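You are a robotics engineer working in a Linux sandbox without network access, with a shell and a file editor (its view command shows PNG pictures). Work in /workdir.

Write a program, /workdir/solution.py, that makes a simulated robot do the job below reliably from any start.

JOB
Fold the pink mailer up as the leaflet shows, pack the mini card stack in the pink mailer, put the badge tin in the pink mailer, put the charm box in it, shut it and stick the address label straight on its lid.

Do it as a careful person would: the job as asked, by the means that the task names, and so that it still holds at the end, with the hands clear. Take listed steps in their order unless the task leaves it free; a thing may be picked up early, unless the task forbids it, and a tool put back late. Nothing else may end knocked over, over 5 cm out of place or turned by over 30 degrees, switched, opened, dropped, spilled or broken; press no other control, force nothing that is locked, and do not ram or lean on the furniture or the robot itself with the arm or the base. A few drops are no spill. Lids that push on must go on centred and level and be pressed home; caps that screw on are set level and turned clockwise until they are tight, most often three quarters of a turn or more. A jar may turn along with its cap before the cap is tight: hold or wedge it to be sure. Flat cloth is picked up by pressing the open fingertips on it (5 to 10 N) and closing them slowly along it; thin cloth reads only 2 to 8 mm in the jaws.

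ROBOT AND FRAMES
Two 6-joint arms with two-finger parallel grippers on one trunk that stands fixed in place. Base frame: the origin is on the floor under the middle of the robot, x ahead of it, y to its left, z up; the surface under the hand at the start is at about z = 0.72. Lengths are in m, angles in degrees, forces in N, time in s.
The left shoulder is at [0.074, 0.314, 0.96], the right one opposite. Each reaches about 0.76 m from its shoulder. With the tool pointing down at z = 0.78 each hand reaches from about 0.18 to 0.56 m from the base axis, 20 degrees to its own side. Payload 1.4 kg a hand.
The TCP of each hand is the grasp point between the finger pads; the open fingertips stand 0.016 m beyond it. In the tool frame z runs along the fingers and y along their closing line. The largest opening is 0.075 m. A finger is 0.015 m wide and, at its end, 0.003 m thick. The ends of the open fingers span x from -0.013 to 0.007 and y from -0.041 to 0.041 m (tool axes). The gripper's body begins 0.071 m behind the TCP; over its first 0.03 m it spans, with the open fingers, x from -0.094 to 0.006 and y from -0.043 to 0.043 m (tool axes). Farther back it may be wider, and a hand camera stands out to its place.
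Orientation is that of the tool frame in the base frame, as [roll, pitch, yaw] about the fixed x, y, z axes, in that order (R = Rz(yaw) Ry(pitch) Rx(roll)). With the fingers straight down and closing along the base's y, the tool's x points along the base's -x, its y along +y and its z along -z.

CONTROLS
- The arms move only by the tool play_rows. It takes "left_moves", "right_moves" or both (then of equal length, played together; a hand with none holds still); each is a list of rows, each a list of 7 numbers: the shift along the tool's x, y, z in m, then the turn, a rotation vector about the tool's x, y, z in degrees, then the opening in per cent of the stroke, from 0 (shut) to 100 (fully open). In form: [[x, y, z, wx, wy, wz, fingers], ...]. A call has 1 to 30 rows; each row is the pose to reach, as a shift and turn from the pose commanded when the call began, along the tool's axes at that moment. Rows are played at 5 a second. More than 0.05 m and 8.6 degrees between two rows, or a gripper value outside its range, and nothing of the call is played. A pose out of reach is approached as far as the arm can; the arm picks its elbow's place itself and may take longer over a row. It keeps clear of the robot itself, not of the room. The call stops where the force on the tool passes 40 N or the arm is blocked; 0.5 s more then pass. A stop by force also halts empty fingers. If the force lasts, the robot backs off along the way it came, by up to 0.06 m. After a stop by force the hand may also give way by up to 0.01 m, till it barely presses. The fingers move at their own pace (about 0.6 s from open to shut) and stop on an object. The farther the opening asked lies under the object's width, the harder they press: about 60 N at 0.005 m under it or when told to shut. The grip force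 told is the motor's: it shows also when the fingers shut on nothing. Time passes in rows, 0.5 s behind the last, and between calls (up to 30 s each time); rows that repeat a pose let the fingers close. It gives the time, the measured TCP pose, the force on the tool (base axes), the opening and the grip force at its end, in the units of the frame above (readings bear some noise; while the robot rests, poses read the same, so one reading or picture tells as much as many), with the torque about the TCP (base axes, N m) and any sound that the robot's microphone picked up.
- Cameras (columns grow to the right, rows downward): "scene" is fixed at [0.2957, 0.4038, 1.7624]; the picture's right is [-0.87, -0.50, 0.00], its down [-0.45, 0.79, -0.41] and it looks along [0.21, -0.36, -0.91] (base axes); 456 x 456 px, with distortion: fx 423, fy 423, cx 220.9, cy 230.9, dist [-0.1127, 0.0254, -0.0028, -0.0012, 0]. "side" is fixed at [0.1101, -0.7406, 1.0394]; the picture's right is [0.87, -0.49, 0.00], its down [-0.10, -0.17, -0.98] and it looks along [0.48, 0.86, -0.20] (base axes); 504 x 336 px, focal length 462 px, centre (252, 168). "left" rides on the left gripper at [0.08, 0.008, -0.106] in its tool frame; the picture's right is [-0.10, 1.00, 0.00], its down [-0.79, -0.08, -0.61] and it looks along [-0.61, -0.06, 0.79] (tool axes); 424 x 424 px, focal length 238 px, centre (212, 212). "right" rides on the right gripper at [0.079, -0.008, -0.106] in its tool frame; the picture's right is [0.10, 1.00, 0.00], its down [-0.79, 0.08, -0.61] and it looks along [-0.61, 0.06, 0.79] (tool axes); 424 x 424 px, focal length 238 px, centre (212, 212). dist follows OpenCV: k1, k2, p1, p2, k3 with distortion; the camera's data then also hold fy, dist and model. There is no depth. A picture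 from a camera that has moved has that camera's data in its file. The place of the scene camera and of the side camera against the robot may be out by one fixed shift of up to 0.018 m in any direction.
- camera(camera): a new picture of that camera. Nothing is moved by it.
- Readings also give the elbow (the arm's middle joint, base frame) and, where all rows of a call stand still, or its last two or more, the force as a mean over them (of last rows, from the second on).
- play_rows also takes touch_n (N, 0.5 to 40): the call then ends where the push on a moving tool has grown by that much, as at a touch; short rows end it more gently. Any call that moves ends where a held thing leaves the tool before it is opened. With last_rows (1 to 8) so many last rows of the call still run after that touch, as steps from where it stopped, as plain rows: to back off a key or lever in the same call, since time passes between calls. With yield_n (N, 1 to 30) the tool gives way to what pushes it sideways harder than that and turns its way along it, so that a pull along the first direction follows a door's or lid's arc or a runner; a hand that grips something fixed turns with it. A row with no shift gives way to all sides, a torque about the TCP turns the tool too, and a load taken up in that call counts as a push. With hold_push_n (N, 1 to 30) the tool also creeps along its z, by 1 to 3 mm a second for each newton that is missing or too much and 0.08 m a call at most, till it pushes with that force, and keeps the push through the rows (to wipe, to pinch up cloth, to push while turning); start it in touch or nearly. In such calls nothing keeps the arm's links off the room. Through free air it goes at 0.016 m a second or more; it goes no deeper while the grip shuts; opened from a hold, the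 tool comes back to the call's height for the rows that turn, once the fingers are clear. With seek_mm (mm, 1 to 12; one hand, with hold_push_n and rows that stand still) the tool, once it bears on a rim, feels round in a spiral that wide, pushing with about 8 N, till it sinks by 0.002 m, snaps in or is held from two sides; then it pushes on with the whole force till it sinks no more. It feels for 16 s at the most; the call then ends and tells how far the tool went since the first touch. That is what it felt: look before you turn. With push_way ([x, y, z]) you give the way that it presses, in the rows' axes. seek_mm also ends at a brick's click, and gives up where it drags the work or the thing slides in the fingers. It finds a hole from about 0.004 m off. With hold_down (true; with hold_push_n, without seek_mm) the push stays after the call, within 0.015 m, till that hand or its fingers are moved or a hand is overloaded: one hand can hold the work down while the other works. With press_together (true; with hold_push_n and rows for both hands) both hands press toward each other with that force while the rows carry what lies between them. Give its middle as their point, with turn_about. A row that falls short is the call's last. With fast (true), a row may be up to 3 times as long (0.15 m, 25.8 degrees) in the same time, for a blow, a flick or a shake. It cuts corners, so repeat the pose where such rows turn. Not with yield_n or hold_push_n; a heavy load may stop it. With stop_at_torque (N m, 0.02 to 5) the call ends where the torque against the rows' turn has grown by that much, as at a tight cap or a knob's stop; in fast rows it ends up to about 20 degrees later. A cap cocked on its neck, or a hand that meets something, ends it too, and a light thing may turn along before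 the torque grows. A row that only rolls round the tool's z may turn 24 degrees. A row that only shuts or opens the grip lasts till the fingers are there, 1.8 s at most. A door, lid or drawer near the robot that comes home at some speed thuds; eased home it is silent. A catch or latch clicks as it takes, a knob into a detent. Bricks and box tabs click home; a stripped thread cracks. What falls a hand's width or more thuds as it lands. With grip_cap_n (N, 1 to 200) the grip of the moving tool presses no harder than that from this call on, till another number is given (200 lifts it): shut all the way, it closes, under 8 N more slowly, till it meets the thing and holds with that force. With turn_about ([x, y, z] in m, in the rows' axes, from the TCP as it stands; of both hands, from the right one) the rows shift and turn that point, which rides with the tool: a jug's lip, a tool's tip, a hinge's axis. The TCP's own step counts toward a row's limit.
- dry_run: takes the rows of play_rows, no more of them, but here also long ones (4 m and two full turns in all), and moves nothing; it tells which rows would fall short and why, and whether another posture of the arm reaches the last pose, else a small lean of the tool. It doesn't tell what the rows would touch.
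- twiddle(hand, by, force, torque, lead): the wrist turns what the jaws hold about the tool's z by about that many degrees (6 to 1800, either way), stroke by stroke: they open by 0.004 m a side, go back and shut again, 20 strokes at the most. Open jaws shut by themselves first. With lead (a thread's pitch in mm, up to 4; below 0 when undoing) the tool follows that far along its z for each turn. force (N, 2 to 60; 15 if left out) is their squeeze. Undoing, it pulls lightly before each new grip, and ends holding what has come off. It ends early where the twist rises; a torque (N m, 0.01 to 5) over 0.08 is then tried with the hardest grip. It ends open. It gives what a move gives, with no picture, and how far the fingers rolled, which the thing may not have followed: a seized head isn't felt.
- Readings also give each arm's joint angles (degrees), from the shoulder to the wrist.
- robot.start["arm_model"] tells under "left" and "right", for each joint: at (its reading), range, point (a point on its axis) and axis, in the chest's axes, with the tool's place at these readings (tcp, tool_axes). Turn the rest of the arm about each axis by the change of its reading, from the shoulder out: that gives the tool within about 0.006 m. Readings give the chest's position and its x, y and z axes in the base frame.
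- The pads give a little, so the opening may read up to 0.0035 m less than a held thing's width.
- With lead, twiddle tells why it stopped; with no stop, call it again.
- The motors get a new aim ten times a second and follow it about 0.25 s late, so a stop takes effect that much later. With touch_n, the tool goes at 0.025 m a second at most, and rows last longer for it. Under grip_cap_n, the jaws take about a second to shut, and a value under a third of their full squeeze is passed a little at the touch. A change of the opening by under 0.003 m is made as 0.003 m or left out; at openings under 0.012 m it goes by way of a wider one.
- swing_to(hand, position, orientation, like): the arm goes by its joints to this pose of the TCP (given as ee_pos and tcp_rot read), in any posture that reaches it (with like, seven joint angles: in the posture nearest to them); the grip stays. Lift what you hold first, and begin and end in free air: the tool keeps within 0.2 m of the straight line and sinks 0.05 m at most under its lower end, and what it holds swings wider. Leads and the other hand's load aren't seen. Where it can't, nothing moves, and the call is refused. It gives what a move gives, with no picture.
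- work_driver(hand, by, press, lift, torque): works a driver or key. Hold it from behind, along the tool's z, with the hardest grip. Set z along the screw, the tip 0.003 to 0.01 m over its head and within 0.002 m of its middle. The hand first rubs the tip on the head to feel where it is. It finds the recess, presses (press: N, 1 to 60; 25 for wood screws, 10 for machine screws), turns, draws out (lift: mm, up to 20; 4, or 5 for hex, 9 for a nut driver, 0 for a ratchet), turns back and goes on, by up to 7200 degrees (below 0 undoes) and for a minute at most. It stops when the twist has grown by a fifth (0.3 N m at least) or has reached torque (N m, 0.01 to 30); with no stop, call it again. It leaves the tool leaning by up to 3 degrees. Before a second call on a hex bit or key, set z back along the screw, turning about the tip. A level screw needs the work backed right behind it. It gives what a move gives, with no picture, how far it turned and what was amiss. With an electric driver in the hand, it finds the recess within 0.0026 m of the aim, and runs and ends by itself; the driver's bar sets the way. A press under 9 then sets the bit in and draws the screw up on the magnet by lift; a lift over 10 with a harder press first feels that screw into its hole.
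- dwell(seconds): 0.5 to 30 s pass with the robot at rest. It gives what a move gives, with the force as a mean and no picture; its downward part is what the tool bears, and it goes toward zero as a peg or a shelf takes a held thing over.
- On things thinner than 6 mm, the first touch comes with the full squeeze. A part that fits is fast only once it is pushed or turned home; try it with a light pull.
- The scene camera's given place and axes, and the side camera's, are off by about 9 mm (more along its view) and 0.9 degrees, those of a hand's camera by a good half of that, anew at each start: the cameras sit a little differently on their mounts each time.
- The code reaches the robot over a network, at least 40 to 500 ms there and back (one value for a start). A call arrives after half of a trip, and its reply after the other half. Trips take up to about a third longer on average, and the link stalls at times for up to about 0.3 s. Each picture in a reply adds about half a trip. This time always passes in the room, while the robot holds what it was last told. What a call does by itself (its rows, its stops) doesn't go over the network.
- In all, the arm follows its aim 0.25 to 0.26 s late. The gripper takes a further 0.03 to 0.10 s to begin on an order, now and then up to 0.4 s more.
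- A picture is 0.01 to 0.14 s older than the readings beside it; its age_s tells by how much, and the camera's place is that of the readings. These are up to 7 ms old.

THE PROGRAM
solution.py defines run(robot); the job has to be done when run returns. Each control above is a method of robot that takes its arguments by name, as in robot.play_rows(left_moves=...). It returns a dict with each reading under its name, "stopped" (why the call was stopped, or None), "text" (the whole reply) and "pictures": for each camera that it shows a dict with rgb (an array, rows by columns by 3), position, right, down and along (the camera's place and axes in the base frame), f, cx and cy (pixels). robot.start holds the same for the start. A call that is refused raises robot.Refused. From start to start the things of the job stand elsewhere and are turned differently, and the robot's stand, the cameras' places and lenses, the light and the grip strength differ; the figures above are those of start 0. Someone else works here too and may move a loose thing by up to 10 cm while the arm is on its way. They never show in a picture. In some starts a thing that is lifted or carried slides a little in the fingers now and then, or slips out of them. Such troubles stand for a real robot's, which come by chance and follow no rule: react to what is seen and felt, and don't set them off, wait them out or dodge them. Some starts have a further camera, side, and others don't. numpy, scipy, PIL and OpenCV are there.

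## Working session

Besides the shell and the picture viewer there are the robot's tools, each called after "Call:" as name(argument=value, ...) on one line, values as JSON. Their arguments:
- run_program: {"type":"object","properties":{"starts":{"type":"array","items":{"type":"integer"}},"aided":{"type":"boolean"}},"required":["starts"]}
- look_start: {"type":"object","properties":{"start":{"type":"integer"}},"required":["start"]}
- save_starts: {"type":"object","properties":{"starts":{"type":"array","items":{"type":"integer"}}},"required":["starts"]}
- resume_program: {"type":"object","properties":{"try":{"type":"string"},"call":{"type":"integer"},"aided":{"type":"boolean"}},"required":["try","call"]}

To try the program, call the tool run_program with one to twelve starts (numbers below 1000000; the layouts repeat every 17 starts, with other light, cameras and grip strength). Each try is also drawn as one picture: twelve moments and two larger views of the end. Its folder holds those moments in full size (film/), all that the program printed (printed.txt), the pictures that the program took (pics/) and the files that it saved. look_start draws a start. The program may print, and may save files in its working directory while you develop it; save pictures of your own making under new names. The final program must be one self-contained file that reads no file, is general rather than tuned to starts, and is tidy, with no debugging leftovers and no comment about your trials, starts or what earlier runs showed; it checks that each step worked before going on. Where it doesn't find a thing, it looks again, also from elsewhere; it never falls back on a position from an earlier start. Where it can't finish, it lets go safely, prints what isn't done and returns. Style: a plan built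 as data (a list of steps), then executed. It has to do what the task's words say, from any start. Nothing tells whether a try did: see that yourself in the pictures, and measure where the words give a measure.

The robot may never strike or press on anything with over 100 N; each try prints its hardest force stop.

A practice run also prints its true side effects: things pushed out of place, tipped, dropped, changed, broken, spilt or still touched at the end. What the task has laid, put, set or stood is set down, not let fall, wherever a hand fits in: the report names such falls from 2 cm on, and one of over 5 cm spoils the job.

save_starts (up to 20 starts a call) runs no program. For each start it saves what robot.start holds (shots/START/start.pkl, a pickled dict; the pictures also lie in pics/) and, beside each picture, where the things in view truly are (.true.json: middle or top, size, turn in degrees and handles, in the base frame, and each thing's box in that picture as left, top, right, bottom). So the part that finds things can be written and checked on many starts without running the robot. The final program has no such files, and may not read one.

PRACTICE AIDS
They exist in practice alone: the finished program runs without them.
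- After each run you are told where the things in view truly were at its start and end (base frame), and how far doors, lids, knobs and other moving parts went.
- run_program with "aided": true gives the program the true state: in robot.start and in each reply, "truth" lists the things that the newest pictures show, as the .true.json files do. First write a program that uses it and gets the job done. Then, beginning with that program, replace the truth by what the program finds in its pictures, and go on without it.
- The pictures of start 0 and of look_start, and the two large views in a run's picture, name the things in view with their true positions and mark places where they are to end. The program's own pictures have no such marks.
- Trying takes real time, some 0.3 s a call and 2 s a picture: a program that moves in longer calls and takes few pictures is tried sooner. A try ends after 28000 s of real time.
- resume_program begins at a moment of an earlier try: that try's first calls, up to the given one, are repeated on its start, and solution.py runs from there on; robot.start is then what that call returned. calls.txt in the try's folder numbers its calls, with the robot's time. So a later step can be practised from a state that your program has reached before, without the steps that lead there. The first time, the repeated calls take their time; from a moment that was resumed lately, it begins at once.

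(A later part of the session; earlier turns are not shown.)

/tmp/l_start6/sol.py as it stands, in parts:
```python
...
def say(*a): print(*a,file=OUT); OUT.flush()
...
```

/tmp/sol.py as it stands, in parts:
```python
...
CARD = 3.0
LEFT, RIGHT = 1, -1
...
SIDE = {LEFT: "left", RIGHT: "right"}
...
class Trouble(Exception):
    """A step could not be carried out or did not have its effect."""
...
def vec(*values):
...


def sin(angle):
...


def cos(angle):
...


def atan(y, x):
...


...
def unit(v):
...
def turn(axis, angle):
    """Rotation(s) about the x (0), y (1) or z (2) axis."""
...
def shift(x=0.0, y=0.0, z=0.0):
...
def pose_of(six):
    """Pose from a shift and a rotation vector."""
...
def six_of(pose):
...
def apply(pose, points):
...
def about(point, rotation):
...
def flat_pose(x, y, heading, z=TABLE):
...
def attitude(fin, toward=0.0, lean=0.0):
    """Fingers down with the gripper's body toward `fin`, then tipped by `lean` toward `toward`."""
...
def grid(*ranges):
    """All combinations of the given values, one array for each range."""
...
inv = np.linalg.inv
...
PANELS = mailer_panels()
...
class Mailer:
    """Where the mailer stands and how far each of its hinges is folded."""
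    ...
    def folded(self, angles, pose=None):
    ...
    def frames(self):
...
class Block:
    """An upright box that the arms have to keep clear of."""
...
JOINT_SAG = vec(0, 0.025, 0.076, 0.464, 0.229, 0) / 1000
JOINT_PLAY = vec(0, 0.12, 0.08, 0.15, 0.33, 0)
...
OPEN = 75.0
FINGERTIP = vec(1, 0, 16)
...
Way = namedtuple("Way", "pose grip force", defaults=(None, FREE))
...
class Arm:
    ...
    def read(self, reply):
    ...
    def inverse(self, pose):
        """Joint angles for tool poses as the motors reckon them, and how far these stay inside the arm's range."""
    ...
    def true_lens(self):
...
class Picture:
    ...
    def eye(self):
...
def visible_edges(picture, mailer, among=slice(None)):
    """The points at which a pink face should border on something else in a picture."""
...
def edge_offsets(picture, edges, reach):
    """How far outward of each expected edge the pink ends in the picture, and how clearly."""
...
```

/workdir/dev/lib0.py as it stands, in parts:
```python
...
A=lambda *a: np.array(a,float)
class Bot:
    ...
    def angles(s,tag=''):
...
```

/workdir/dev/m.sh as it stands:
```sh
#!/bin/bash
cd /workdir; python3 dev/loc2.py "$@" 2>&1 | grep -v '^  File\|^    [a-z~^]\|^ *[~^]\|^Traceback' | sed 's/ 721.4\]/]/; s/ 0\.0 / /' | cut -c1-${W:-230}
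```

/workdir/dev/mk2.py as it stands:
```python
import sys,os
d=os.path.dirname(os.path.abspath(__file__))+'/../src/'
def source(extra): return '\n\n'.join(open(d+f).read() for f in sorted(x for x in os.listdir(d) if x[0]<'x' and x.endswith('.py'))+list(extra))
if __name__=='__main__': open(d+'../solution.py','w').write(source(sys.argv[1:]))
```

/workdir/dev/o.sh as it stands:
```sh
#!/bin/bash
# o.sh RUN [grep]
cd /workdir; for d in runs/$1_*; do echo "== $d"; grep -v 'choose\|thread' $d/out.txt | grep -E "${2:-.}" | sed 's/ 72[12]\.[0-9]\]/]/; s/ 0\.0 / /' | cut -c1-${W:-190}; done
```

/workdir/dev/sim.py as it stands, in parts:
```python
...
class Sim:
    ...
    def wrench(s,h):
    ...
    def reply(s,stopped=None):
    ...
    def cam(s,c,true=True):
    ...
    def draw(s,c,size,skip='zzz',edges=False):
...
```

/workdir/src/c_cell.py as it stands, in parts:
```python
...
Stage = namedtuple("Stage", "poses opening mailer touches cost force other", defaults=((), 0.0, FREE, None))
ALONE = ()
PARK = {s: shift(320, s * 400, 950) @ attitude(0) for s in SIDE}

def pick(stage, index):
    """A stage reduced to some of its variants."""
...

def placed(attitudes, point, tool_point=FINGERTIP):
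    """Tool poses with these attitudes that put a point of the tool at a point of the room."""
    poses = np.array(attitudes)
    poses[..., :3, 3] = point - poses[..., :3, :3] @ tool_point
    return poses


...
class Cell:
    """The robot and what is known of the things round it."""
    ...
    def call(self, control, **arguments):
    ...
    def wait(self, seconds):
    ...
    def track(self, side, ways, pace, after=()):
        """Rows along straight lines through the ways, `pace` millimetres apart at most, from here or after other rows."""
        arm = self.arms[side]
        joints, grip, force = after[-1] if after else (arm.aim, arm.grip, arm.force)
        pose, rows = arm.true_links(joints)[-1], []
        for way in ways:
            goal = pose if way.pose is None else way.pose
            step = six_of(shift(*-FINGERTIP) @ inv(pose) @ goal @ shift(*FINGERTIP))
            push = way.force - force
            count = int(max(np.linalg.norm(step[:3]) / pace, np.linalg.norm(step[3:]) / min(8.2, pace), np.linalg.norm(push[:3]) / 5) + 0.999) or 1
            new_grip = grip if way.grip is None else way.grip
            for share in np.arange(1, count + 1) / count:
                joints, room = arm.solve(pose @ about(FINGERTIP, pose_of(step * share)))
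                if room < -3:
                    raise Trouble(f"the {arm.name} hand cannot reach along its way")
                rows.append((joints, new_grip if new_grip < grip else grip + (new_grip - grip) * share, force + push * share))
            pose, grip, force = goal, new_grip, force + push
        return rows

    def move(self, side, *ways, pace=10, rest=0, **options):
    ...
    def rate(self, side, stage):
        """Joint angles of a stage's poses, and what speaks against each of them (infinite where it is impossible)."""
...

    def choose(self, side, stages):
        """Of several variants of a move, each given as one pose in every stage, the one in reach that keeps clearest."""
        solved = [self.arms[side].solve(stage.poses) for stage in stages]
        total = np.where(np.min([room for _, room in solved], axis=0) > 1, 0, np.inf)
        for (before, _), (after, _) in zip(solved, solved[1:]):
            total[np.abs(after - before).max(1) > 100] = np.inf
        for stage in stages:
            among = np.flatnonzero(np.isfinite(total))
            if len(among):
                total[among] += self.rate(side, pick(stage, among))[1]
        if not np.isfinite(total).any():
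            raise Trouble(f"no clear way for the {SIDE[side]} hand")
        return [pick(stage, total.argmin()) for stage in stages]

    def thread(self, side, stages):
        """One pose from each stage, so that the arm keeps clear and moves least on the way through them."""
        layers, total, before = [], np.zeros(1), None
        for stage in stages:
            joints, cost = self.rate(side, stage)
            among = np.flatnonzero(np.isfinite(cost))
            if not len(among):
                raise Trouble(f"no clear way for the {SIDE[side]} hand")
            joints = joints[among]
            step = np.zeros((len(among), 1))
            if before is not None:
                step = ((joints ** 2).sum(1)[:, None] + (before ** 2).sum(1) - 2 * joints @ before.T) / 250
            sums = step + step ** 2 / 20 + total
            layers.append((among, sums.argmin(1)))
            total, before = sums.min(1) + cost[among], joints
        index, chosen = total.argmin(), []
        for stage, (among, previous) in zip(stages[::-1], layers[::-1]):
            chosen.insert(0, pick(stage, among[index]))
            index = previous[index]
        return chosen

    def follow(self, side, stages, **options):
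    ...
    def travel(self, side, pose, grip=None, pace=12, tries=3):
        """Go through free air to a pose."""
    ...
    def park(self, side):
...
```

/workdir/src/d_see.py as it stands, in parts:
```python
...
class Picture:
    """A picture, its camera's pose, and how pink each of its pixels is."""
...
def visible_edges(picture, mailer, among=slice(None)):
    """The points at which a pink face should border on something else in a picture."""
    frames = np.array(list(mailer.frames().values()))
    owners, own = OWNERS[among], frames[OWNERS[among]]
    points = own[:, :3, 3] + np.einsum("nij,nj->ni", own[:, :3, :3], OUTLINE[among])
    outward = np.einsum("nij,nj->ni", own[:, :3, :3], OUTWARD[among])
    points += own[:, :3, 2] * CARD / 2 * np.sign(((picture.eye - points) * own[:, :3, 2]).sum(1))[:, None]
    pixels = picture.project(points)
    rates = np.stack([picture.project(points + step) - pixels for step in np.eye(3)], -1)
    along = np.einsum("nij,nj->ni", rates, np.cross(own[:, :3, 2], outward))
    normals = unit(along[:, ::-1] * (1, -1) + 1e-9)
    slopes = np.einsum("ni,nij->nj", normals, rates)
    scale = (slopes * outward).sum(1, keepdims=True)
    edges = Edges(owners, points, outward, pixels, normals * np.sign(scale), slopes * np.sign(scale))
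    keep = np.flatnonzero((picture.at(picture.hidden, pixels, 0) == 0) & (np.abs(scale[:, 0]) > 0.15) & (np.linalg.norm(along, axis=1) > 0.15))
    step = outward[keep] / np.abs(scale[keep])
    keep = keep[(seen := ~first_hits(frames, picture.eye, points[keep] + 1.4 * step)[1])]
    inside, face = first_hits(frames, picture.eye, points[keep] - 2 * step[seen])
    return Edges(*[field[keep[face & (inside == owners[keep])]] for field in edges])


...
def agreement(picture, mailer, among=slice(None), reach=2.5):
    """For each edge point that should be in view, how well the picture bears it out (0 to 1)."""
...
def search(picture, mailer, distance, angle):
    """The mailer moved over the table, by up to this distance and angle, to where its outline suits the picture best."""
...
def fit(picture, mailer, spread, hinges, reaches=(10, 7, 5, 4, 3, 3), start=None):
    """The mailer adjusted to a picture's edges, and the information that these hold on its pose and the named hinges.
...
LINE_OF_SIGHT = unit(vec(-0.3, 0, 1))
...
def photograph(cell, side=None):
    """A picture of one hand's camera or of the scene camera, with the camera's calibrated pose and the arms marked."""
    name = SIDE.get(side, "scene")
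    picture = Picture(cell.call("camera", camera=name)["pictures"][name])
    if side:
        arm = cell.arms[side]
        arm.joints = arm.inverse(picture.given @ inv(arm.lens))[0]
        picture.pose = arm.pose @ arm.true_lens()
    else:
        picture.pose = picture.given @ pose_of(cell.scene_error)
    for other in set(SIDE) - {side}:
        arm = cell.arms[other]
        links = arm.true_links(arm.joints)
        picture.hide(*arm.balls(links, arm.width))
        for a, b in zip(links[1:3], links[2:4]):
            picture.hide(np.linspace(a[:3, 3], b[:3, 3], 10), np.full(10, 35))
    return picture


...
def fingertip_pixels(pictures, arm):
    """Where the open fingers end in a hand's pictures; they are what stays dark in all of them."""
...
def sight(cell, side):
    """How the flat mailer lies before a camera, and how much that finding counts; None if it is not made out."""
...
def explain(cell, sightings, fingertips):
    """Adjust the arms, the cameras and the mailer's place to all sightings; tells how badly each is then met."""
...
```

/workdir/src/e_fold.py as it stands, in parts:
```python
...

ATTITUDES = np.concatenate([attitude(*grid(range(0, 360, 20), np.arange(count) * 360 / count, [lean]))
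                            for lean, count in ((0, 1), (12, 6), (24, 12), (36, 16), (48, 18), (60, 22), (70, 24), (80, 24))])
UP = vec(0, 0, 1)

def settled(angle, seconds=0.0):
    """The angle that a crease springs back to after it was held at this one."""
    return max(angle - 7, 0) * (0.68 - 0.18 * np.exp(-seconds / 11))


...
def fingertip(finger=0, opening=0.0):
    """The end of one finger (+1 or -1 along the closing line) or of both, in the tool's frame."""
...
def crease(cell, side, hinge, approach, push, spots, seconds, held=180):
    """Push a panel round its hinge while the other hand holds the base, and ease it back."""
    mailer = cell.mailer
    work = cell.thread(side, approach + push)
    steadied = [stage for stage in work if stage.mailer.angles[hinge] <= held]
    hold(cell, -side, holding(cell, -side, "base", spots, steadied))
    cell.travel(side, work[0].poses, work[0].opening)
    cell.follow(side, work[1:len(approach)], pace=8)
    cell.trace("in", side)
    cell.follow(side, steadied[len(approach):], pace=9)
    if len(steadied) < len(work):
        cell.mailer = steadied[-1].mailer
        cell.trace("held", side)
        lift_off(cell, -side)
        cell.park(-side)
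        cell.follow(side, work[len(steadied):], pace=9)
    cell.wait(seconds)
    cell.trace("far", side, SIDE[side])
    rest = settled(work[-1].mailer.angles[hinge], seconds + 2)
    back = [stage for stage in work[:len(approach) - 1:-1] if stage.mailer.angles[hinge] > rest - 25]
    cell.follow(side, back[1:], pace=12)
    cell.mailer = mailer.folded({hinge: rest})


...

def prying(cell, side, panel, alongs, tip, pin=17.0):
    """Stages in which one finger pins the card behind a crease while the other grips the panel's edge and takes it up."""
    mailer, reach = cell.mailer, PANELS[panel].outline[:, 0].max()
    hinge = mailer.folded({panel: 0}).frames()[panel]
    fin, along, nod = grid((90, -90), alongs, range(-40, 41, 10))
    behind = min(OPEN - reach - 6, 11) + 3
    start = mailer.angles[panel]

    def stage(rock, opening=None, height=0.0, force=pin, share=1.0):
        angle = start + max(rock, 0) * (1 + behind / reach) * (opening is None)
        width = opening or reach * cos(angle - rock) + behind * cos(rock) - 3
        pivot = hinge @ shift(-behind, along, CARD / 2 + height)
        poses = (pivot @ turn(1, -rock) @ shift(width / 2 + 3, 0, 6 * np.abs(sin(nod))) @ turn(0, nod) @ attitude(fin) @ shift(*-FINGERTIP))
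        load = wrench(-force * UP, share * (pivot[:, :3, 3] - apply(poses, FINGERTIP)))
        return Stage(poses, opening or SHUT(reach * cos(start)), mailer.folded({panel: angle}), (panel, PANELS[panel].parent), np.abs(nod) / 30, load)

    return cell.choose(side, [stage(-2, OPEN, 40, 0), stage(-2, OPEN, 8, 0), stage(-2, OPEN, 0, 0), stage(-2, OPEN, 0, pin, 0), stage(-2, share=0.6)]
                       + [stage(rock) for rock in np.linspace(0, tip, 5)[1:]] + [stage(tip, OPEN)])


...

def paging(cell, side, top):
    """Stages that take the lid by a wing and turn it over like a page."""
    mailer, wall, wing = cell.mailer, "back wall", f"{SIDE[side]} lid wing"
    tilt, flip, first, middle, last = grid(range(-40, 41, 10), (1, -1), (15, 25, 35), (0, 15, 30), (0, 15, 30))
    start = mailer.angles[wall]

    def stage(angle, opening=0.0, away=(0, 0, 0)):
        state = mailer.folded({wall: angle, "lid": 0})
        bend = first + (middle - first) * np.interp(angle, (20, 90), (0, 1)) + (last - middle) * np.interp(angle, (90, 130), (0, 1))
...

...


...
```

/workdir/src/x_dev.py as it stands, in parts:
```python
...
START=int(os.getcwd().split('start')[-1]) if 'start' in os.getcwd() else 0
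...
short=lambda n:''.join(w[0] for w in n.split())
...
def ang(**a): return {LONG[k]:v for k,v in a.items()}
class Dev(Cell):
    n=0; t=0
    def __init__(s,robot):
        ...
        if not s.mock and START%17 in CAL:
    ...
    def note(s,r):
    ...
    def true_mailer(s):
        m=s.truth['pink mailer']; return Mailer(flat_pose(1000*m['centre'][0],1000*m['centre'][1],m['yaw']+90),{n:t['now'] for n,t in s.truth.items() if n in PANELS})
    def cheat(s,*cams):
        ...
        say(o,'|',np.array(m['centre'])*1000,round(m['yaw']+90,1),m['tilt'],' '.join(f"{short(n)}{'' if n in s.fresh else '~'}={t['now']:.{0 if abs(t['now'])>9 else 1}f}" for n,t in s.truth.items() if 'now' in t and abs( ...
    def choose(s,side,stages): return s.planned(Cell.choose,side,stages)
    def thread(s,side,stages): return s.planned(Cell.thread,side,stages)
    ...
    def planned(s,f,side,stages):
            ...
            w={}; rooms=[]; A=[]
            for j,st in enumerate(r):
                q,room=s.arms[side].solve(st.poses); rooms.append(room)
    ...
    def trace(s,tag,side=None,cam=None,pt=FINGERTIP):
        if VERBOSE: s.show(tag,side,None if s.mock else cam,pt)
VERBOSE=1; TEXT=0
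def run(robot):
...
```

View /workdir/v/a.png

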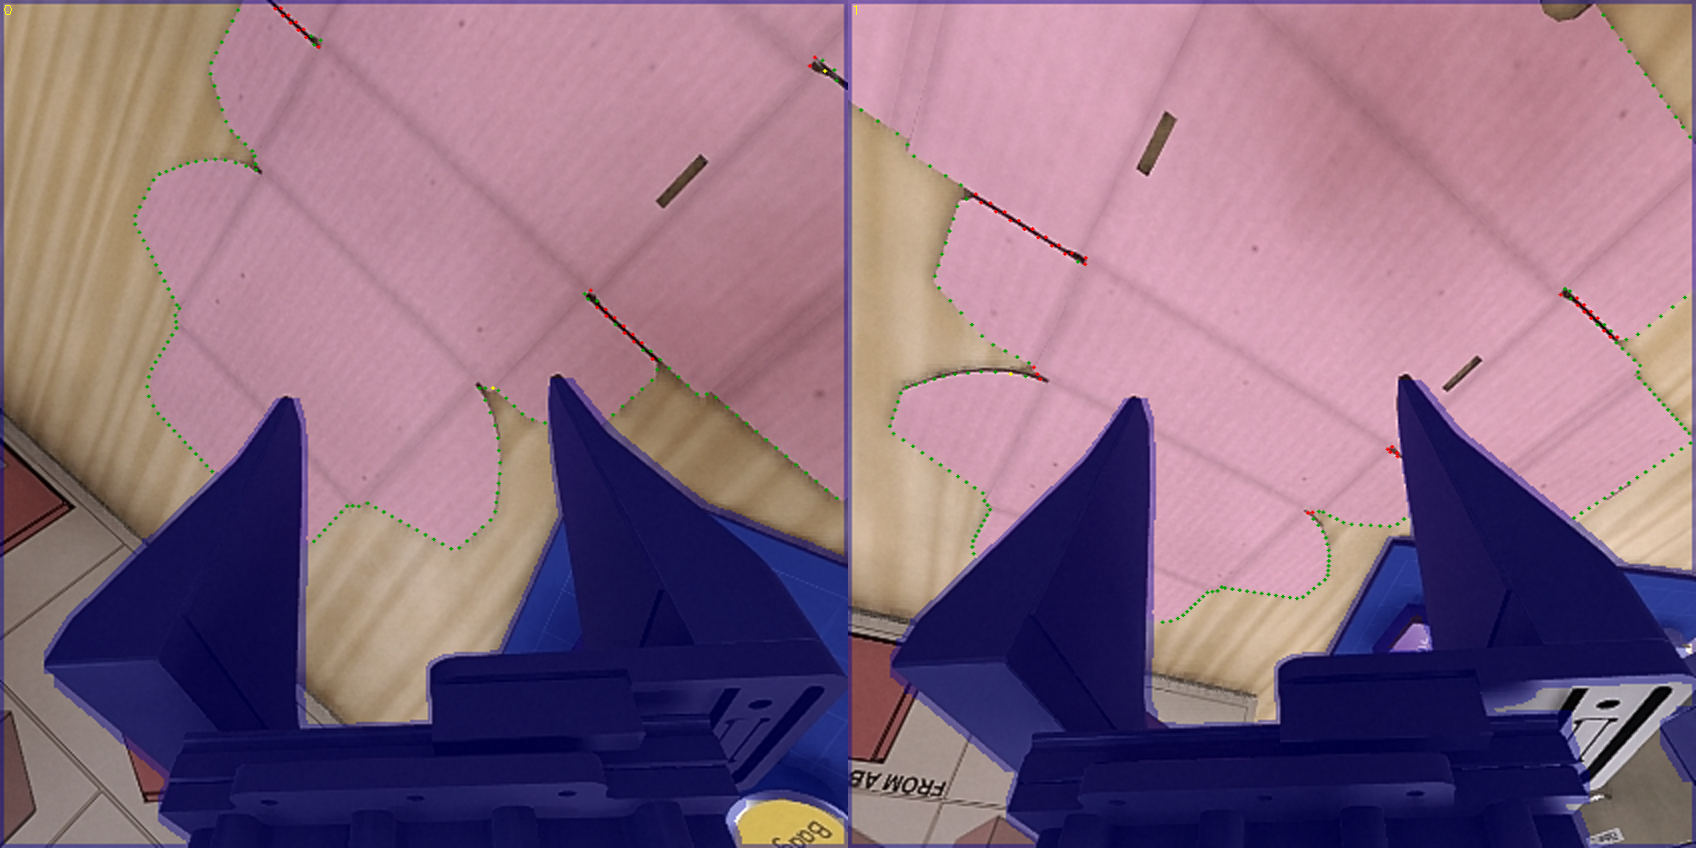

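```bash
cd /workdir && python3 - <<'E'
p='src/d_see.py'; s=open(p).read()
s=s.replace("points[keep] + 1.4 * step","points[keep] + 2.4 * step")
s=s.replace('''    name = SIDE.get(side, "scene")
    picture = Picture(cell.call("camera", camera=name)["pictures"][name])
    if side:
        arm = cell.arms[side]
        arm.joints = arm.inverse(picture.given @ inv(arm.lens))[0]
        picture.pose = arm.pose @ arm.true_lens()
    else:
        picture.pose = picture.given @ pose_of(cell.scene_error)
''','''    name = SIDE.get(side, "scene")
    for _ in range(4 if side else 0):
        before = cell.arms[side].reading
        cell.wait(0.5)
        if np.abs(cell.arms[side].reading - before).max() < 1:
            break
    picture = Picture(cell.call("camera", camera=name)["pictures"][name])
    picture.pose = cell.arms[side].pose @ cell.arms[side].true_lens() if side else picture.given @ pose_of(cell.scene_error)
''')
s+='''

def varied_views(cell, side, count):
    """Poses for looking at the flat mailer whose joint angles differ as much as they can."""
    attitudes = ATTITUDES[-ATTITUDES[:, 2, 2] > cos(50)]
    lens = cell.arms[side].lens[:3, 3]
    poses = np.concatenate([placed(attitudes, apply(cell.mailer.pose, vec(x, side * y, 0)), lens + 250 * LINE_OF_SIGHT)
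                            for x, y in ((-40, 0), (0, 90), (60, 0), (110, 40))])
    joints, cost = cell.rate(side, Stage(poses, OPEN, cell.mailer))
    good = np.flatnonzero(cost + cell.rate(side, Stage(shift(z=-45) @ poses, OPEN, cell.mailer))[1] < 1)
    if len(good) < count:
        raise Trouble(f"the {SIDE[side]} hand cannot get a view of the mailer")
    chosen = [good[np.linalg.norm(joints[good] - np.median(joints[good], axis=0), axis=1).argmin()]]
    while len(chosen) < count:
        chosen.append(good[np.linalg.norm((joints[good, None] - joints[chosen]) * (1, 1, 1, 1, 1, 0.6), axis=2).min(1).argmax()])
    return poses[chosen[:1] + sorted(chosen[1:], key=lambda i: joints[i, 5])]


def calibrate(cell):
    """Find the flat mailer and, by looking at it from many sides, the errors of the arms and of the cameras."""
    for side in SIDE:
        cell.park(side)
    cell.mailer = search(photograph(cell), Mailer(flat_pose(360, -90, 0)), 240, 54)
    sightings, fingertips = [sight(cell, None)], {}
    if sightings[0] is None:
        raise Trouble("the flat mailer is not seen")
    for side in SIDE:
        for pose in varied_views(cell, side, 7):
            cell.travel(side, pose, OPEN)
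            sightings += filter(None, [sight(cell, side)])
            misfits = explain(cell, sightings, fingertips)
        pictures = [s.picture for s in sightings if s.side == side]
        if len(pictures) < 5:
            raise Trouble(f"the {SIDE[side]} camera has too few good views of the mailer")
        fingertips[side] = pictures[0], fingertip_pixels(pictures, cell.arms[side])
        cell.park(side)
    misfits = explain(cell, sightings + list(filter(None, [sight(cell, None)])), fingertips)
    say("   misfits", misfits)
    if np.sort(misfits)[-2] > 6 or misfits[[0, -1]].max() > 6:
        raise Trouble("the pictures of the mailer do not agree")


# ---------------------------------------------------------------- following the mailer

def swept(picture, mailer, paths):
    """Of several ways in which the mailer may be folded, the one that the picture bears out best."""
    return mailer.folded(max(paths, key=lambda angles: (agreement(picture, mailer.folded(angles), reach=3) - 0.4).sum()))


def span(hinge, low, high):
    """Angles of a hinge between two bounds, in steps that suit the length of what it carries."""
    step = 2 if hinge in ("back wall", "lid") or "outer" in hinge else 3.5
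    return [{hinge: angle} for angle in np.arange(low, high + 1, step)]


def follow_mailer(picture, mailer, choices, moved, height):
    """The mailer as a picture shows it, how well it does, and how unsure the pose and the angles then are."""
    hinges = {name: 0.7 + angle / 25 for name, angle in list(mailer.angles.items())[1:] if angle > 2}
    hinges.update({name: 12 for paths in choices for name in paths[0]})
    spread = np.r_[moved, moved, height, height / 3, height / 3, moved / 2]
    state = search(picture, mailer, moved, moved / 3) if moved > 10 else mailer
    state = fit(picture, state, spread, hinges, (10, 7, 5))[0]
    for paths in choices:
        state = swept(picture, state, paths + [{}])
    guess = mailer.folded({name: state.angles[name] for paths in choices for name in paths[0]})
    state, information = fit(picture, guess, spread, hinges, (5, 4, 3, 3), state)
    doubts = np.sqrt(np.diag(inv(information + np.diag(np.r_[spread, list(hinges.values())] ** -2.0))))
    return state, agreement(picture, state), dict(zip(hinges, doubts[6:]), pose=np.linalg.norm(doubts[[0, 1, 5]]))


def look(cell, side=None, choices=(), moved=14.0):
    """Bring the model of the mailer up to date with a new picture; tells how unsure its pose and angles remain.

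    `choices` are lists of ways in which parts of it may be folded. If it is not where it was, it is looked for.
    """
    picture = photograph(cell, side)
    for reach in (moved, 130):
        guess = cell.mailer if reach == moved else search(photograph(cell), cell.mailer, reach, 36)
        state, borne_out, doubts = follow_mailer(picture, guess, choices, max(moved, 14 * (reach != moved)), 3.0 if side else 0.7)
        cell.looked(picture, state, borne_out, doubts)
        if borne_out.sum() > 25 and borne_out.mean() > 0.6:
            cell.mailer = state
            return doubts
    raise Trouble("the mailer is not made out")
'''
open(p,'w').write(s)
p='src/e_fold.py'; s=open(p).read()
i=s.index('ATTITUDES ='); j=s.index('def settled')
blk=s[i:j]; s=s[:i]+s[j:]; open(p,'w').write(s)
p='src/c_cell.py'; s=open(p).read()
s=s.replace("ALONE = ()\n","ALONE = ()\n"+blk.rstrip()+"\n"); open(p,'w').write(s)
E
cat dev/loc2.py; grep -n "def \|^class " dev/sim.py
```

```text
"""python3 dev/loc2.py START file... [k=v]: run src on the mock; film -> v/a.png"""
import sys,os; sys.path.insert(0,os.path.dirname(__file__))
from sim import *
from mk2 import source
def program(start,*files):
    os.makedirs('/tmp/l_start%s'%start,exist_ok=True); os.chdir('/tmp/l_start%s'%start)
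    G={'__name__':'sol'}; open('sol.py','w').write(source(files)); exec(compile(source(files),'/tmp/l_start%s/sol.py'%start,'exec'),G); G['say']=print; return G
def report(s): print('near',s.near,'hits',sorted(set((a[0]+a.split('_',1)[1],b) for a,b in s.hits if not(a.split('_')[1][0]=='f' and a[-1]=='0' and b.replace('_',' ') in list(PAN)+['table']))))
if __name__=='__main__':
    kw={a.split('=')[0]:eval(a.split('=')[1]) for a in sys.argv if '=' in a}; film=kw.pop('film',1); eye=kw.pop('eye',None); win=kw.pop('win',None); over=kw.pop('G',{}); log=kw.pop('log',None)
    s=Sim(int(sys.argv[1])%17,**kw); G=program(sys.argv[1],*[a for a in sys.argv[2:] if '=' not in a]); G.update(over); s.filming=film; s.log=log
    if eye: s.eye=eye
    try: G['run'](s)
    finally:
        report(s)
        if s.film: s.sheet(HERE+'/../v/a.png',s.film[int(win[0]/film):int(win[1]/film)] if win else None)
10:def quat(R): return f(np.roll(Rot.from_matrix(R).as_quat(),1))
11:def truth_of(s):
17:def rect(a0,a1,w): return [(a0,-w),(a1,-w),(a1,w),(a0,w)]
19:def panels():
35:def finger(sg):
39:def hands_model(ch,h):
44:class Refused(Exception): pass
45:class Sim:
47:    def __init__(s,layout=6,pose=None,err=0,seed=0,mu_table=0.6,mu_card=0.4,mu_finger=1.0,items=True):
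52:        def mesh(n,v): meshes.append(f'<mesh name="{n}" vertex="{f(v)}"/>'); return n
53:        def body(n):
105:    def snap(s): return pickle.dumps(({k:getattr(s,k) for k in('rest','aim','flt','cmd','g','gf','cap','latched','n')},s.d.qpos.copy(),s.d.qvel.copy(),s.d.time))
106:    def load(s,b):
108:    def set(s,**a):
112:    def q(s,h): return np.degrees(s.d.qpos[s.qa[h]])+s.ch[h].at-s.off[h]
113:    def ang(s): return dict(zip(s.hn,np.degrees(s.d.qpos[s.hq])))
114:    def step(s,t):
133:    def contacts(s,least=1):
138:    def wrench(s,h):
140:    def clearance(s):
148:    def truth(s):
156:    def reply(s,stopped=None):
163:    def done(s,stopped=None):
165:    def note(s,*a):
167:    def check(s):
170:    def play_rows(s,left_moves=None,right_moves=None,fast=False,grip_cap_n=None,touch_n=None):
197:    def swing_to(s,hand,position,orientation,like=None):
204:    def dwell(s,seconds): s.step(seconds); return s.done()
205:    def cam(s,c,true=True):
210:    def camera(s,camera):
217:    def shapes(s):
231:    def draw(s,c,size,skip='zzz',edges=False):
257:    def view(s,eye=None,focus=None):
262:    def sheet(s,path,ims=None,cols=4,most=16):
```

```bash
cd /workdir && sed -n '45,51p;148,166p;205,262p' dev/sim.py | cut -c1-260
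```

```text
class Sim:
    Refused=Refused
    def __init__(s,layout=6,pose=None,err=0,seed=0,mu_table=0.6,mu_card=0.4,mu_finger=1.0,items=True):
        s.S0=S=pickle.load(open(f'{HERE}/../shots/{layout}/start.pkl','rb')); s.T0=TR=truth_of(layout); s.rng=np.random.default_rng(seed)
        s.ch={h:Chain(S['arm_model'][h],np.array(S['chest position'])) for h in H}
        m=TR['pink mailer']; x,y,az=pose or (m['centre'][0],m['centre'][1],m['yaw']+90)
        meshes=[]; s.col={}
    def truth(s):
        D=s.d; o=[]
        for n,k in[('pink mailer','base')]+[(n,n) for n in s.items]:
            b=D.body(k); R=b.xmat.reshape(3,3); o.append({'name':n,'centre':b.xpos.round(4).tolist(),'yaw':round(np.degrees(np.arctan2(R[1,0],R[0,0]))-(90 if k=='base' else 0),1),'tilt':round(np.degrees(np.arccos(min(1,R[2,2]))),1),'size':s.T0[n]['size']})
        for n,a in s.ang().items():
            b=D.body(n.replace(' ','_')); o.append({'name':'pink mailer '+n,'now':round(a,1),'pivot':b.xpos.round(4).tolist(),'axis':(-b.xmat.reshape(3,3)[:,1]).round(3).tolist(),'centre':b.xipos.round(4).tolist()})
        if 'address label' in s.T0: o.append(s.T0['address label'])
        return o
    def reply(s,stopped=None):
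        r={'stopped':stopped,'text':'','time_s':round(s.d.time,1),'pictures':{},'truth':s.truth(),'chest position':s.S0['chest position'],'chest axes':s.S0['chest axes']}
        for k,h in enumerate(H):
            q=s.q(h); p,R=s.ch[h].fk(q); w=s.wrench(h)+s.rng.normal(size=6)*A(.5,.5,.5,.02,.02,.02)
            r.update({h+'_ee_pos':p.round(4).tolist(),h+'_tcp_rot':np.round(rpy_of(R),1).tolist(),h+'_contact_force':w[:3].round(1).tolist(),h+'_wrist_torque':w[3:].round(2).tolist(),h+'_grip_width':round(2*s.d.joint(h+'_f1').qpos[0],4),h+'_finger_force':round
        if s.__dict__.pop('sound',None): r['sound']='a click'
        return r
    def done(s,stopped=None):
        s.n+=1; return s.reply(stopped)
    def note(s,*a):
        if s.verbose: print('   [sim #%d]'%(s.n+1),*a)
    def cam(s,c,true=True):
        if c not in H: return s.cams[c]
        sg=1 if c=='left' else -1; b=s.d.body(c+'_tool'); p,R=(b.xpos,b.xmat.reshape(3,3)) if true else s.ch[c].fk(s.q(c))
        z=A(-.607,-.06*sg,.792); z/=np.linalg.norm(z); x=A(-.1*sg,1,0); x-=z*(x@z); x/=np.linalg.norm(x)
        return dict(position=p+R@A(.0795,.008*sg,-.106),right=R@x,down=R@np.cross(z,x),along=R@z,f=238,cx=212,cy=212)
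    def camera(s,camera):
        s.step(.2); r=s.done()
        if getattr(s,'render',False):
            size={'scene':(456,456),'side':(504,336)}.get(camera,(424,424)); r['pictures'][camera]=dict(s.cam(camera,False),rgb=s.draw(s.cam(camera),size,skip=camera+'_cap'))
        else: r['pictures'][camera]=s.cam(camera,False)
        return r
    # drawing
    def shapes(s):
        M=s.m; s.polys=[]
        for i in range(M.ngeom):
            z=M.geom_size[i]; t=M.geom_type[i]; ring=lambda r,h,n=10:[(r*np.cos(a),r*np.sin(a),h) for a in np.arange(n)*2*np.pi/n]
            if t==6: v=np.array([(a,b,c) for a in(-1,1) for b in(-1,1) for c in(-1,1)])*z
            elif t==5: v=np.array(ring(z[0],z[1],20)+ring(z[0],-z[1],20))
            elif t==3: v=np.array(ring(z[0],z[1]+z[0]*.3,8)+ring(z[0],-z[1]-z[0]*.3,8)+ring(z[0]*.5,z[1]+z[0],8)+ring(z[0]*.5,-z[1]-z[0],8))
            else: k=M.geom_dataid[i]; v=M.mesh_vert[M.mesh_vertadr[k]:][:M.mesh_vertnum[k]].astype(float)
            F=[]
            for e in np.unique(ConvexHull(v).equations.round(4),axis=0):
                w=v[np.abs(v@e[:3]+e[3])<1e-4]
                if len(w)<3: continue
                c=w-w.mean(0); a=c[0]/np.linalg.norm(c[0]); F.append((e[:3],w[np.argsort(np.arctan2(c@np.cross(e[:3],a),c@a))]))
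            s.polys.append(F)
    def draw(s,c,size,skip='zzz',edges=False):
        if s.polys is None: s.shapes()
        W,Hh=size; im=np.full((Hh,W,3),90,'uint8'); zb=np.zeros((Hh,W),'float32'); C=np.array([c['right'],c['down'],c['along']],float); o=np.array(c['position'])
        for i,F in enumerate(s.polys):
            nm=s.m.geom(i).name
            if nm.startswith(skip) or(edges and(nm=='beam' or nm[-4:] in('cap0','cap1'))): continue
            R=s.d.geom_xmat[i].reshape(3,3); t=C@(s.d.geom_xpos[i]-o); CR=C@R; col=s.m.geom_rgba[i,:3]*255
            if edges and s.m.geom_contype[i]==4: col=A(90,120,170) if nm.startswith('left') else A(90,160,110)
            for nrm,w in F:
                v=w@CR.T+t; n=CR@nrm; d=n@v[0]
                if d>=-1e-6 or v[:,2].max()<.02: continue
                if v[:,2].min()<.02:
                    u=[]
                    for a,b in zip(v,np.roll(v,-1,0)):
                        if a[2]>=.02: u.append(a)
                        if(a[2]<.02)!=(b[2]<.02): u.append(a+(b-a)*(.02-a[2])/(b[2]-a[2]))
                    v=np.array(u)
                uv=v[:,:2]/v[:,2:]*c['f']+(c['cx'],c['cy']); x0,y0=np.clip(np.floor(uv.min(0)),0,size).astype(int); x1,y1=np.clip(np.ceil(uv.max(0))+1,0,size).astype(int)
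                if x1<=x0 or y1<=y0: continue
                mk=np.zeros((y1-y0,x1-x0),'uint8'); pts=np.round((uv-(x0,y0))*16).astype('int32'); cv2.fillConvexPoly(mk,pts,1,8,4)
                if edges or s.m.geom_contype[i]==2: cv2.polylines(mk,[pts],True,2,1,8,4)
                iz=np.clip(((np.arange(x0,x1)-c['cx'])[None]*n[0]/c['f']+(np.arange(y0,y1)-c['cy'])[:,None]*n[1]/c['f']+n[2])/d,1/v[:,2].max(),1/v[:,2].min())
                k=(mk>0)&(iz>zb[y0:y1,x0:x1]); zb[y0:y1,x0:x1][k]=iz[k]; sh=col*(.72+.28*((R@nrm)@A(-.35,-.3,.88)))
                im[y0:y1,x0:x1][k]=sh; im[y0:y1,x0:x1][k&(mk==2)]=sh*(.5 if edges else .9)
        return im
    eye=(-150,35,.62); focus=(0,0,.06); vsize=(330,270)
    def view(s,eye=None,focus=None):
        az,el,dist=eye or s.eye; z=-(rot('z',az)@rot('y',-el))[:,0]; x=np.cross(z,A(0,0,1)); x/=np.linalg.norm(x); b=s.d.body('base').xpos
        t=A(b[0],b[1],.72)+(focus or s.focus); W,Hh=s.vsize
        im=s.draw(dict(position=t-dist*z,right=x,down=np.cross(z,x),along=z,f=W*1.5,cx=W/2,cy=Hh/2),s.vsize,edges=True)
        cv2.putText(im,'#%d %.1fs'%(s.n+1,s.d.time),(3,12),0,.4,(255,255,0)); return im
    def sheet(s,path,ims=None,cols=4,most=16):
```

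```bash
cd /workdir && grep -n "rgba\|s.start" dev/sim.py | cut -c1-330
```

```text
76:        room='<geom name="table" class="room" type="box" pos=".65 0 .7" size=".6 .9 .02" rgba=".72 .6 .42 1"/><geom name="beam" class="room" type="box" pos=".055 0 .85" size=".11 .4 .025" rgba=".2 .2 .2 1"/>'
78:            l=TR['address label']; room+=f'<body pos="{f(l["centre"][:2])} .757" euler="0 0 {l["yaw"]+90}"><geom name="feeder" class="room" type="box" pos=".044 0 0" size=".06 .059 .037" rgba=".2 .22 .25 1"/><geom name="label" class="room" type="box" pos="0 0 .038" size=".039 .027 .0005" rgba="1 1 1 1"/></body>'
84:                room+=f'<geom class="room" type="box" pos="{f(t["centre"][:2])} .723" euler="0 0 {t["yaw"]}" size=".055 .05 .003" rgba=".15 .25 .45 1"/><body name="{n}" pos="{f(t["centre"])}" euler="0 0 {t["yaw"]}"><freejoint/><geom name="{n}" {g} mass=".04" contype="2" conaffinity="7" friction="{mu_card}" rgba="{c} 1"/></bod
88:        <default class="card"><geom density="{110*HEAVY}" contype="2" conaffinity="7" friction="{mu_card}" rgba=".88 .6 .7 1"/></default>
90:        <default class="arm"><geom contype="4" conaffinity="3" friction="{mu_finger} .005" condim="4" mass="0" rgba=".25 .25 .27 1"/></default></default>
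103:        s.step(0.1); s.start=s.reply(); s.start['arm_model']=S['arm_model']
107:        k,q,v,t=pickle.loads(b); s.__dict__.update(k); s.d.qpos[:]=q; s.d.qvel[:]=v; s.d.time=t; s.m.qpos_spring[s.hq]=np.radians(s.rest); mj.mj_forward(s.m,s.d); s.step(.02); s.start=s.reply(); s.start['arm_model']=s.S0['arm_model']
237:            R=s.d.geom_xmat[i].reshape(3,3); t=C@(s.d.geom_xpos[i]-o); CR=C@R; col=s.m.geom_rgba[i,:3]*255
```

```bash
cd /workdir && python3 - <<'E'
p='dev/sim.py'; s=open(p).read()
s=s.replace("s.step(0.1); s.start=s.reply(); s.start['arm_model']=S['arm_model']","s.step(0.1); s.start=s.reply(); s.start['arm_model']=S['arm_model']; s.start['pictures']={h:s.cam(h,False) for h in H}; s.render=True")
s=s.replace('mass="0" rgba=".25 .25 .27 1"','mass="0" rgba=".15 .15 .16 1"')
s=s.replace("sh=col*(.72+","sh=(A(235,230,225) if col[0]>220 and col[1]<160 and abs(n@CR[:,np.ptp(np.vstack([x for _,x in F]),axis=0).argmin()])<.5 else col)*(.72+")
s=s.replace("if edges or s.m.geom_contype[i]==2: cv2.polylines","if edges: cv2.polylines")
s=s.replace("uv=v[:,:2]/v[:,2:]*c['f']+(c['cx'],c['cy']);","uv=v[:,:2]/v[:,2:]*c['f']+(c['cx']-.5,c['cy']-.5);")
s=s.replace("r['pictures'][camera]=dict(s.cam(camera,False),rgb=s.draw(s.cam(camera),size,skip=camera+'_cap'))","c=dict(s.cam(camera)); c.update(f=2*c['f'],cx=2*c['cx'],cy=2*c['cy']); r['pictures'][camera]=dict(s.cam(camera,False),dist=None,fy=s.cam(camera)['f'],rgb=cv2.resize(s.draw(c,(2*size[0],2*size[1]),skip=camera+'_cap'),size,interpolation=cv2.INTER_AREA))")
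open(p,'w').write(s)

p='src/c_cell.py'; s=open(p).read()
s=s.replace('''def placed(attitudes''','''def picks(stages, indices):
    return [pick(stage, index) for stage, index in zip(stages, np.broadcast_to(indices, len(stages)))]


def placed(attitudes''')
s=s.replace('''    def choose(self, side, stages):
        """Of several''','''    def best(self, side, stages):
        """Of several''')
s=s.replace('''        return [pick(stage, total.argmin()) for stage in stages]
''','''        return total.argmin()

    def choose(self, side, stages):
        return picks(stages, self.best(side, stages))
''')
s=s.replace('''"""One pose from each stage, so that''','''"""Which pose to take from each stage, so that''')
s=s.replace('''        for stage, (among, previous) in zip(stages[::-1], layers[::-1]):
            chosen.insert(0, pick(stage, among[index]))''','''        for among, previous in layers[::-1]:
            chosen.insert(0, among[index])''')
open(p,'w').write(s)

p='src/e_fold.py'; s=open(p).read()
s=s.replace("work = cell.thread(side, approach + push)","work = picks(approach + push, cell.thread(side, approach + push))")
i=s.index('def prying'); j=s.index('def paging')
s=s[:i]+'''def prying(mailer, panel, alongs, pin, rock=32):
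    """Stages in which one finger pins the card behind a crease while the other grips the panel's edge and takes it up."""
    reach, start = PANELS[panel].outline[:, 0].max(), mailer.angles[panel]
    hinge = mailer.folded({panel: 0}).frames()[panel]
    fin, along, nod = grid((90, -90), alongs, range(-40, 41, 10))
    behind = min(OPEN - reach - 3, 14)

    def stage(tilt, gripped=False, height=0.0, force=pin, share=1.0):
        angle = start + max(tilt, 0) * (1 + behind / reach) * gripped
        width = reach * cos(angle - tilt) + behind * cos(tilt) - 3 if gripped else OPEN
        pivot = hinge @ shift(-behind, along, CARD / 2 + height)
        poses = pivot @ turn(1, -tilt) @ shift(width / 2 + 3, 0, 6 * np.abs(sin(nod))) @ turn(0, nod) @ attitude(fin) @ shift(*-FINGERTIP)
        load = wrench(-force * UP, share * (pivot[:, :3, 3] - apply(poses, FINGERTIP)))
        return Stage(poses, reach * cos(start) - 4 if gripped else OPEN, mailer.folded({panel: angle}), (panel, PANELS[panel].parent),
                     np.abs(nod) / 30, load)

    return ([stage(-2, height=height, force=0) for height in (45, 18, 0)] + [stage(-2, share=0), stage(-2, True, share=0.6)]
            + [stage(tilt, True) for tilt in (rock / 2, rock)] + [stage(rock), stage(rock / 2, height=25, force=0)])


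def level(cell, side, stage):
    """Press both open fingertips down; tells how the planned poses must be moved to lie as the fingers found the work."""
    arm, correction = cell.arms[side], np.eye(4)
    ends = [fingertip(finger, stage.opening) for finger in (1, -1)]
    for _ in range(2):
        cell.move(side, Way(correction @ stage.poses, None, stage.force), pace=4)
        planned = apply(stage.poses, ends)
        rise = apply(arm.pose, ends)[:, 2] - planned[:, 2]
        line = planned[0] - planned[1]
        tilt = unit(np.cross(line, UP)) * atan(rise[0] - rise[1], np.linalg.norm(line))
        correction = shift(z=rise.mean()) @ about(planned.mean(0), pose_of(np.r_[0, 0, 0, tilt]))
        say("   level", rise)
    return correction


def pry(cell, side, panel, alongs, least, squeeze, pin, rock=32, pace=9, tries=4):
    """Pry a flat panel up, again and again, until it stays open by an angle."""
    variant = cell.best(side, prying(cell.mailer, panel, alongs, pin, rock))
    cell.travel(side, picks(prying(cell.mailer, panel, alongs, pin, rock), variant)[0].poses, OPEN)
    for attempt in range(tries + 1):
        cell.follow(side, picks(prying(cell.mailer, panel, alongs, pin, rock), variant)[1:2], pace=12)
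        look(cell, side, [span(panel, 0, 35)] * (attempt > 0))
        if cell.mailer.angles[panel] >= least or attempt == tries:
            break
        work = picks(prying(cell.mailer, panel, alongs, pin, rock), variant)
        cell.follow(side, work[2:3], pace=5)
        correction = level(cell, side, work[3])
        work = [stage._replace(poses=correction @ stage.poses) for stage in work]
        cell.follow(side, work[3:4], pace=5)
        cell.move(side, Way(None, work[4].opening, work[4].force), pace=9, grip_cap_n=squeeze)
        cell.trace("in %.0f" % work[4].opening, side)
        cell.follow(side, work[5:7], pace=pace, fast=pace > 9, rest=1)
        cell.trace("up", side, SIDE[side])
        cell.follow(side, work[7:8], pace=3, grip_cap_n=200)
        cell.follow(side, work[8:], pace=12)
    cell.follow(side, picks(prying(cell.mailer, panel, alongs, pin, rock), variant)[:1], pace=15)
    if cell.mailer.angles[panel] < least:
        raise Trouble(f"the {panel} does not come up")


'''+s[j:]
open(p,'w').write(s)
p='src/c_cell.py'; s=open(p).read()
s=s.replace("np.linalg.norm(step[3:]) / min(8.2, pace), np.linalg.norm(push[:3]) / 5)","np.linalg.norm(step[3:]) / min(0.9 * pace, 24), np.linalg.norm(push[:3]) / 5)")
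open(p,'w').write(s)

p='src/x_dev.py'; s=open(p).read()
i=s.index("class Dev"); j=s.index("    def note")
s=s[:i]+'''KEEP=None
class Dev(Cell):
    n=0; t=0; G=np.eye(4); step=None
    def __init__(s,robot):
        s.mock=hasattr(robot,'snap'); s.truth={}
        if s.mock: globals().update(JOINT_SAG=np.zeros(6),JOINT_PLAY=np.zeros(6))
        if robot.start['time_s']>1 and not s.mock:
            import glob
            for f in sorted(glob.glob(f'/workdir/runs/*_start{START}/ck_*.pkl'),reverse=True):
                d=pickle.load(open(f,'rb'))
                if abs(d['t']-robot.start['time_s'])<.01: break
            else: raise SystemExit('no checkpoint')
            blank=pickle.load(open(f'/workdir/shots/{START%17}/start.pkl','rb')); Cell.__init__(s,type('R',(),{'start':blank})); s.robot=robot
            arms=d.pop('arms'); m=d.pop('mailer'); s.blocks={k:Block(*v) for k,v in d.pop('blocks').items()}; s.__dict__.update(d); s.mailer=Mailer(*m); say('resumed',f,s.step)
            for k in SIDE: s.arms[k].__dict__.update(arms[k])
        else: Cell.__init__(s,robot)
        s.note(robot.start)
    def checkpoint(s,step):
        s.step=step
        if s.mock: return
        s.wait(.5); d={k:v for k,v in s.__dict__.items() if k not in('robot',)}
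        d.update(arms={k:a.__dict__ for k,a in s.arms.items()},mailer=(s.mailer.pose,s.mailer.angles),blocks={k:(b.pose,b.size) for k,b in s.blocks.items()})
        pickle.dump(d,open(f'ck_{s.n:04d}.pkl','wb')); say(f'CHECKPOINT #{s.n} t{s.t:.0f} {step}')
    def looked(s,p,m,a,doubts):
        t=s.true_mailer(); d=six_of(inv(t.pose)@m.pose)
        say(f'   look #{s.n} {len(a)} {a.mean() if len(a) else 0:.2f} d{d} moved{six_of(inv(s.mailer.pose)@m.pose)[[0,1,5]]} ±{doubts["pose"]:.1f} '+' '.join(f"{short(n)}={m.angles[n]:.0f}±{v:.0f}({t.angles[n]:.0f})" for n,v in doubts.items() if n!='pose' and(v>1.5 or abs(m.angles[n]-t.angles[n])>2 or abs(m.angles[n]-s.mailer.angles[n])>2)))
        im=p.rgb.copy(); im[p.hidden>0]=im[p.hidden>0]*.8+(0,0,30); im=cv2.resize(im.astype('uint8'),None,fx=1.5,fy=1.5,interpolation=cv2.INTER_CUBIC)[...,::-1].copy()
        e=visible_edges(p,m); o,c=edge_offsets(p,e,3)
        for q,oo,cc in zip(e.pixels,o,c): cv2.circle(im,tuple(int(v) for v in ((q+.5)*1.5-.5)*8),9,(0,160,0) if cc>.4 and abs(oo)<1.5 else (0,255,255) if cc>.4 else (0,0,255),-1,cv2.LINE_AA,3)
        cv2.imwrite(f'look_{s.n:04d}.jpg',im); pickle.dump(dict(rgb=p.rgb.astype('uint8'),hidden=np.packbits(p.hidden>0),pose=p.pose,focal=p.focal,centre=p.centre,distortion=p.distortion,guess=(s.mailer.pose,s.mailer.angles),found=(m.pose,m.angles),true=(t.pose,t.angles)),open(f'look_{s.n:04d}.pkl','wb'))
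'''+s[j:]
s=s.replace("return Mailer(flat_pose(1000*m['centre'][0]","return Mailer(s.G@flat_pose(1000*m['centre'][0]")
s=s.replace("    def choose(s,side,stages): return s.planned(Cell.choose,side,stages)","    def best(s,side,stages): return s.planned(Cell.best,side,stages)")
s=s.replace("for j,st in enumerate(r):","for j,st in enumerate(picks(stages,r)):")
s=s.replace("VERBOSE=1; TEXT=0","""    def begin(s):
        if s.step: return
        s.cheat()
        if s.mock and not CALIBRATE: s.park(LEFT); s.park(RIGHT); return
        calibrate(s); s.G=s.mailer.pose@inv(s.true_mailer().pose)
        for b in s.blocks.values(): b.pose=s.G@b.pose
        say('L',s.arms[LEFT].errors,'\\nR',s.arms[RIGHT].errors,'\\nG',six_of(inv(s.true_mailer().pose)@s.G@s.true_mailer().pose)); s.checkpoint('calibrated')
VERBOSE=1; TEXT=0; CALIBRATE=0""")
open(p,'w').write(s)
E
sed -i 's/grep -v .choose\\|thread./grep -v "   best \\|   thread "/' dev/o.sh
cat > src/y3.py <<'E'
def main(c):
    c.begin(); P,N,pace,rock={6:(12,24,20,36),15:(12,24,9,32),10:(16,26,20,36),14:(8,20,20,36)}[START%17]
    pry(c,RIGHT if START%17!=10 else LEFT,'front wall',(-50,-25,25,50),20,P,N,rock,pace,3)
E
dev/m.sh 6 x_dev.py y3.py film=0 "G={'CALIBRATE':1}"
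```

```text
   misfits [0.1 1.9 1.4 1.4 2.  2.3 2.3 1.1 1.3 1.9 1.2 2.1 1.5 2.  1.9 0.1]
L [ 0.   0.5 -0.3  0.3 -0.1 -0.1  0.4 -0.6 -3.  -0.  -0.5 -0.  -1.9 -0.3 -2.3  0.1  0.1 -0.1] 
R [-0.1  0.6  0.  -0.  -0.   0.1  0.7  1.  -2.   0.3 -0.5 -0.  -1.7  0.2 -2.3  0.1  0.  -0. ] 
G [ 0.4 -0.   0.   0.   0.  -0. ]
   best right 0.1s room 5 {} 90/0/2 90/180/18
   look #54 81 1.00 d[ 0.7  1.6 -0.1 -0.2  0.1  0. ] moved[0.7 1.6 0. ] ±0.5 
   level [-2.9 -2.5]
   level [-2.9 -2.5]
#59 t93 in 58 tip[-82.4 -50.6  -1.1] err[ 0.  -0.6 -0. ] F[ 0.6  1.9 27.5] w66.7 lag [68.  8.] | [377.1  35.4] -8.1 
#60 t94 up tip[-76.5 -49.7  19.7] err[-4.9  0.3 -2.1] F[-11.9 -10.   24. ] w59.1 lag [66.  2.] | [379.7  36. ] -7.9 fw=39
   look #65 64 1.00 d[ 1.   1.5 -0.1 -0.1  0.1 -0.1] moved[1.3 0.7 0.1] ±0.5 fw=15±2(16)
   level [-2.9 -2.5]
   level [-2.9 -2.5]
#70 t105 in 56 tip[-83.  -50.6  -1.1] err[-0.6 -0.6  0. ] F[ 0.4  1.6 26.3] w62.0 lag [69.  9.] | [377.5  36.3] -8.0 fw=16
#71 t106 up tip[-76.7 -49.9  19.2] err[-6.6  0.  -1.5] F[-12.3  -9.4  24.9] w57.2 lag [68.  2.] | [378.9  36.6] -8.0 fw=56
   look #76 59 1.00 d[ 0.8  1.6 -0.1 -0.2  0.1 -0.1] moved[-1.1  0.7 -0.1] ±0.6 fw=25±2(25)
near {'d': 0.01, 'who': ('right_rail', 'beam'), 'call': 40} hits []
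```

```bash
cd /workdir && python3 dev/mk2.py x_dev.py y3.py
```

```text
(no output)
```

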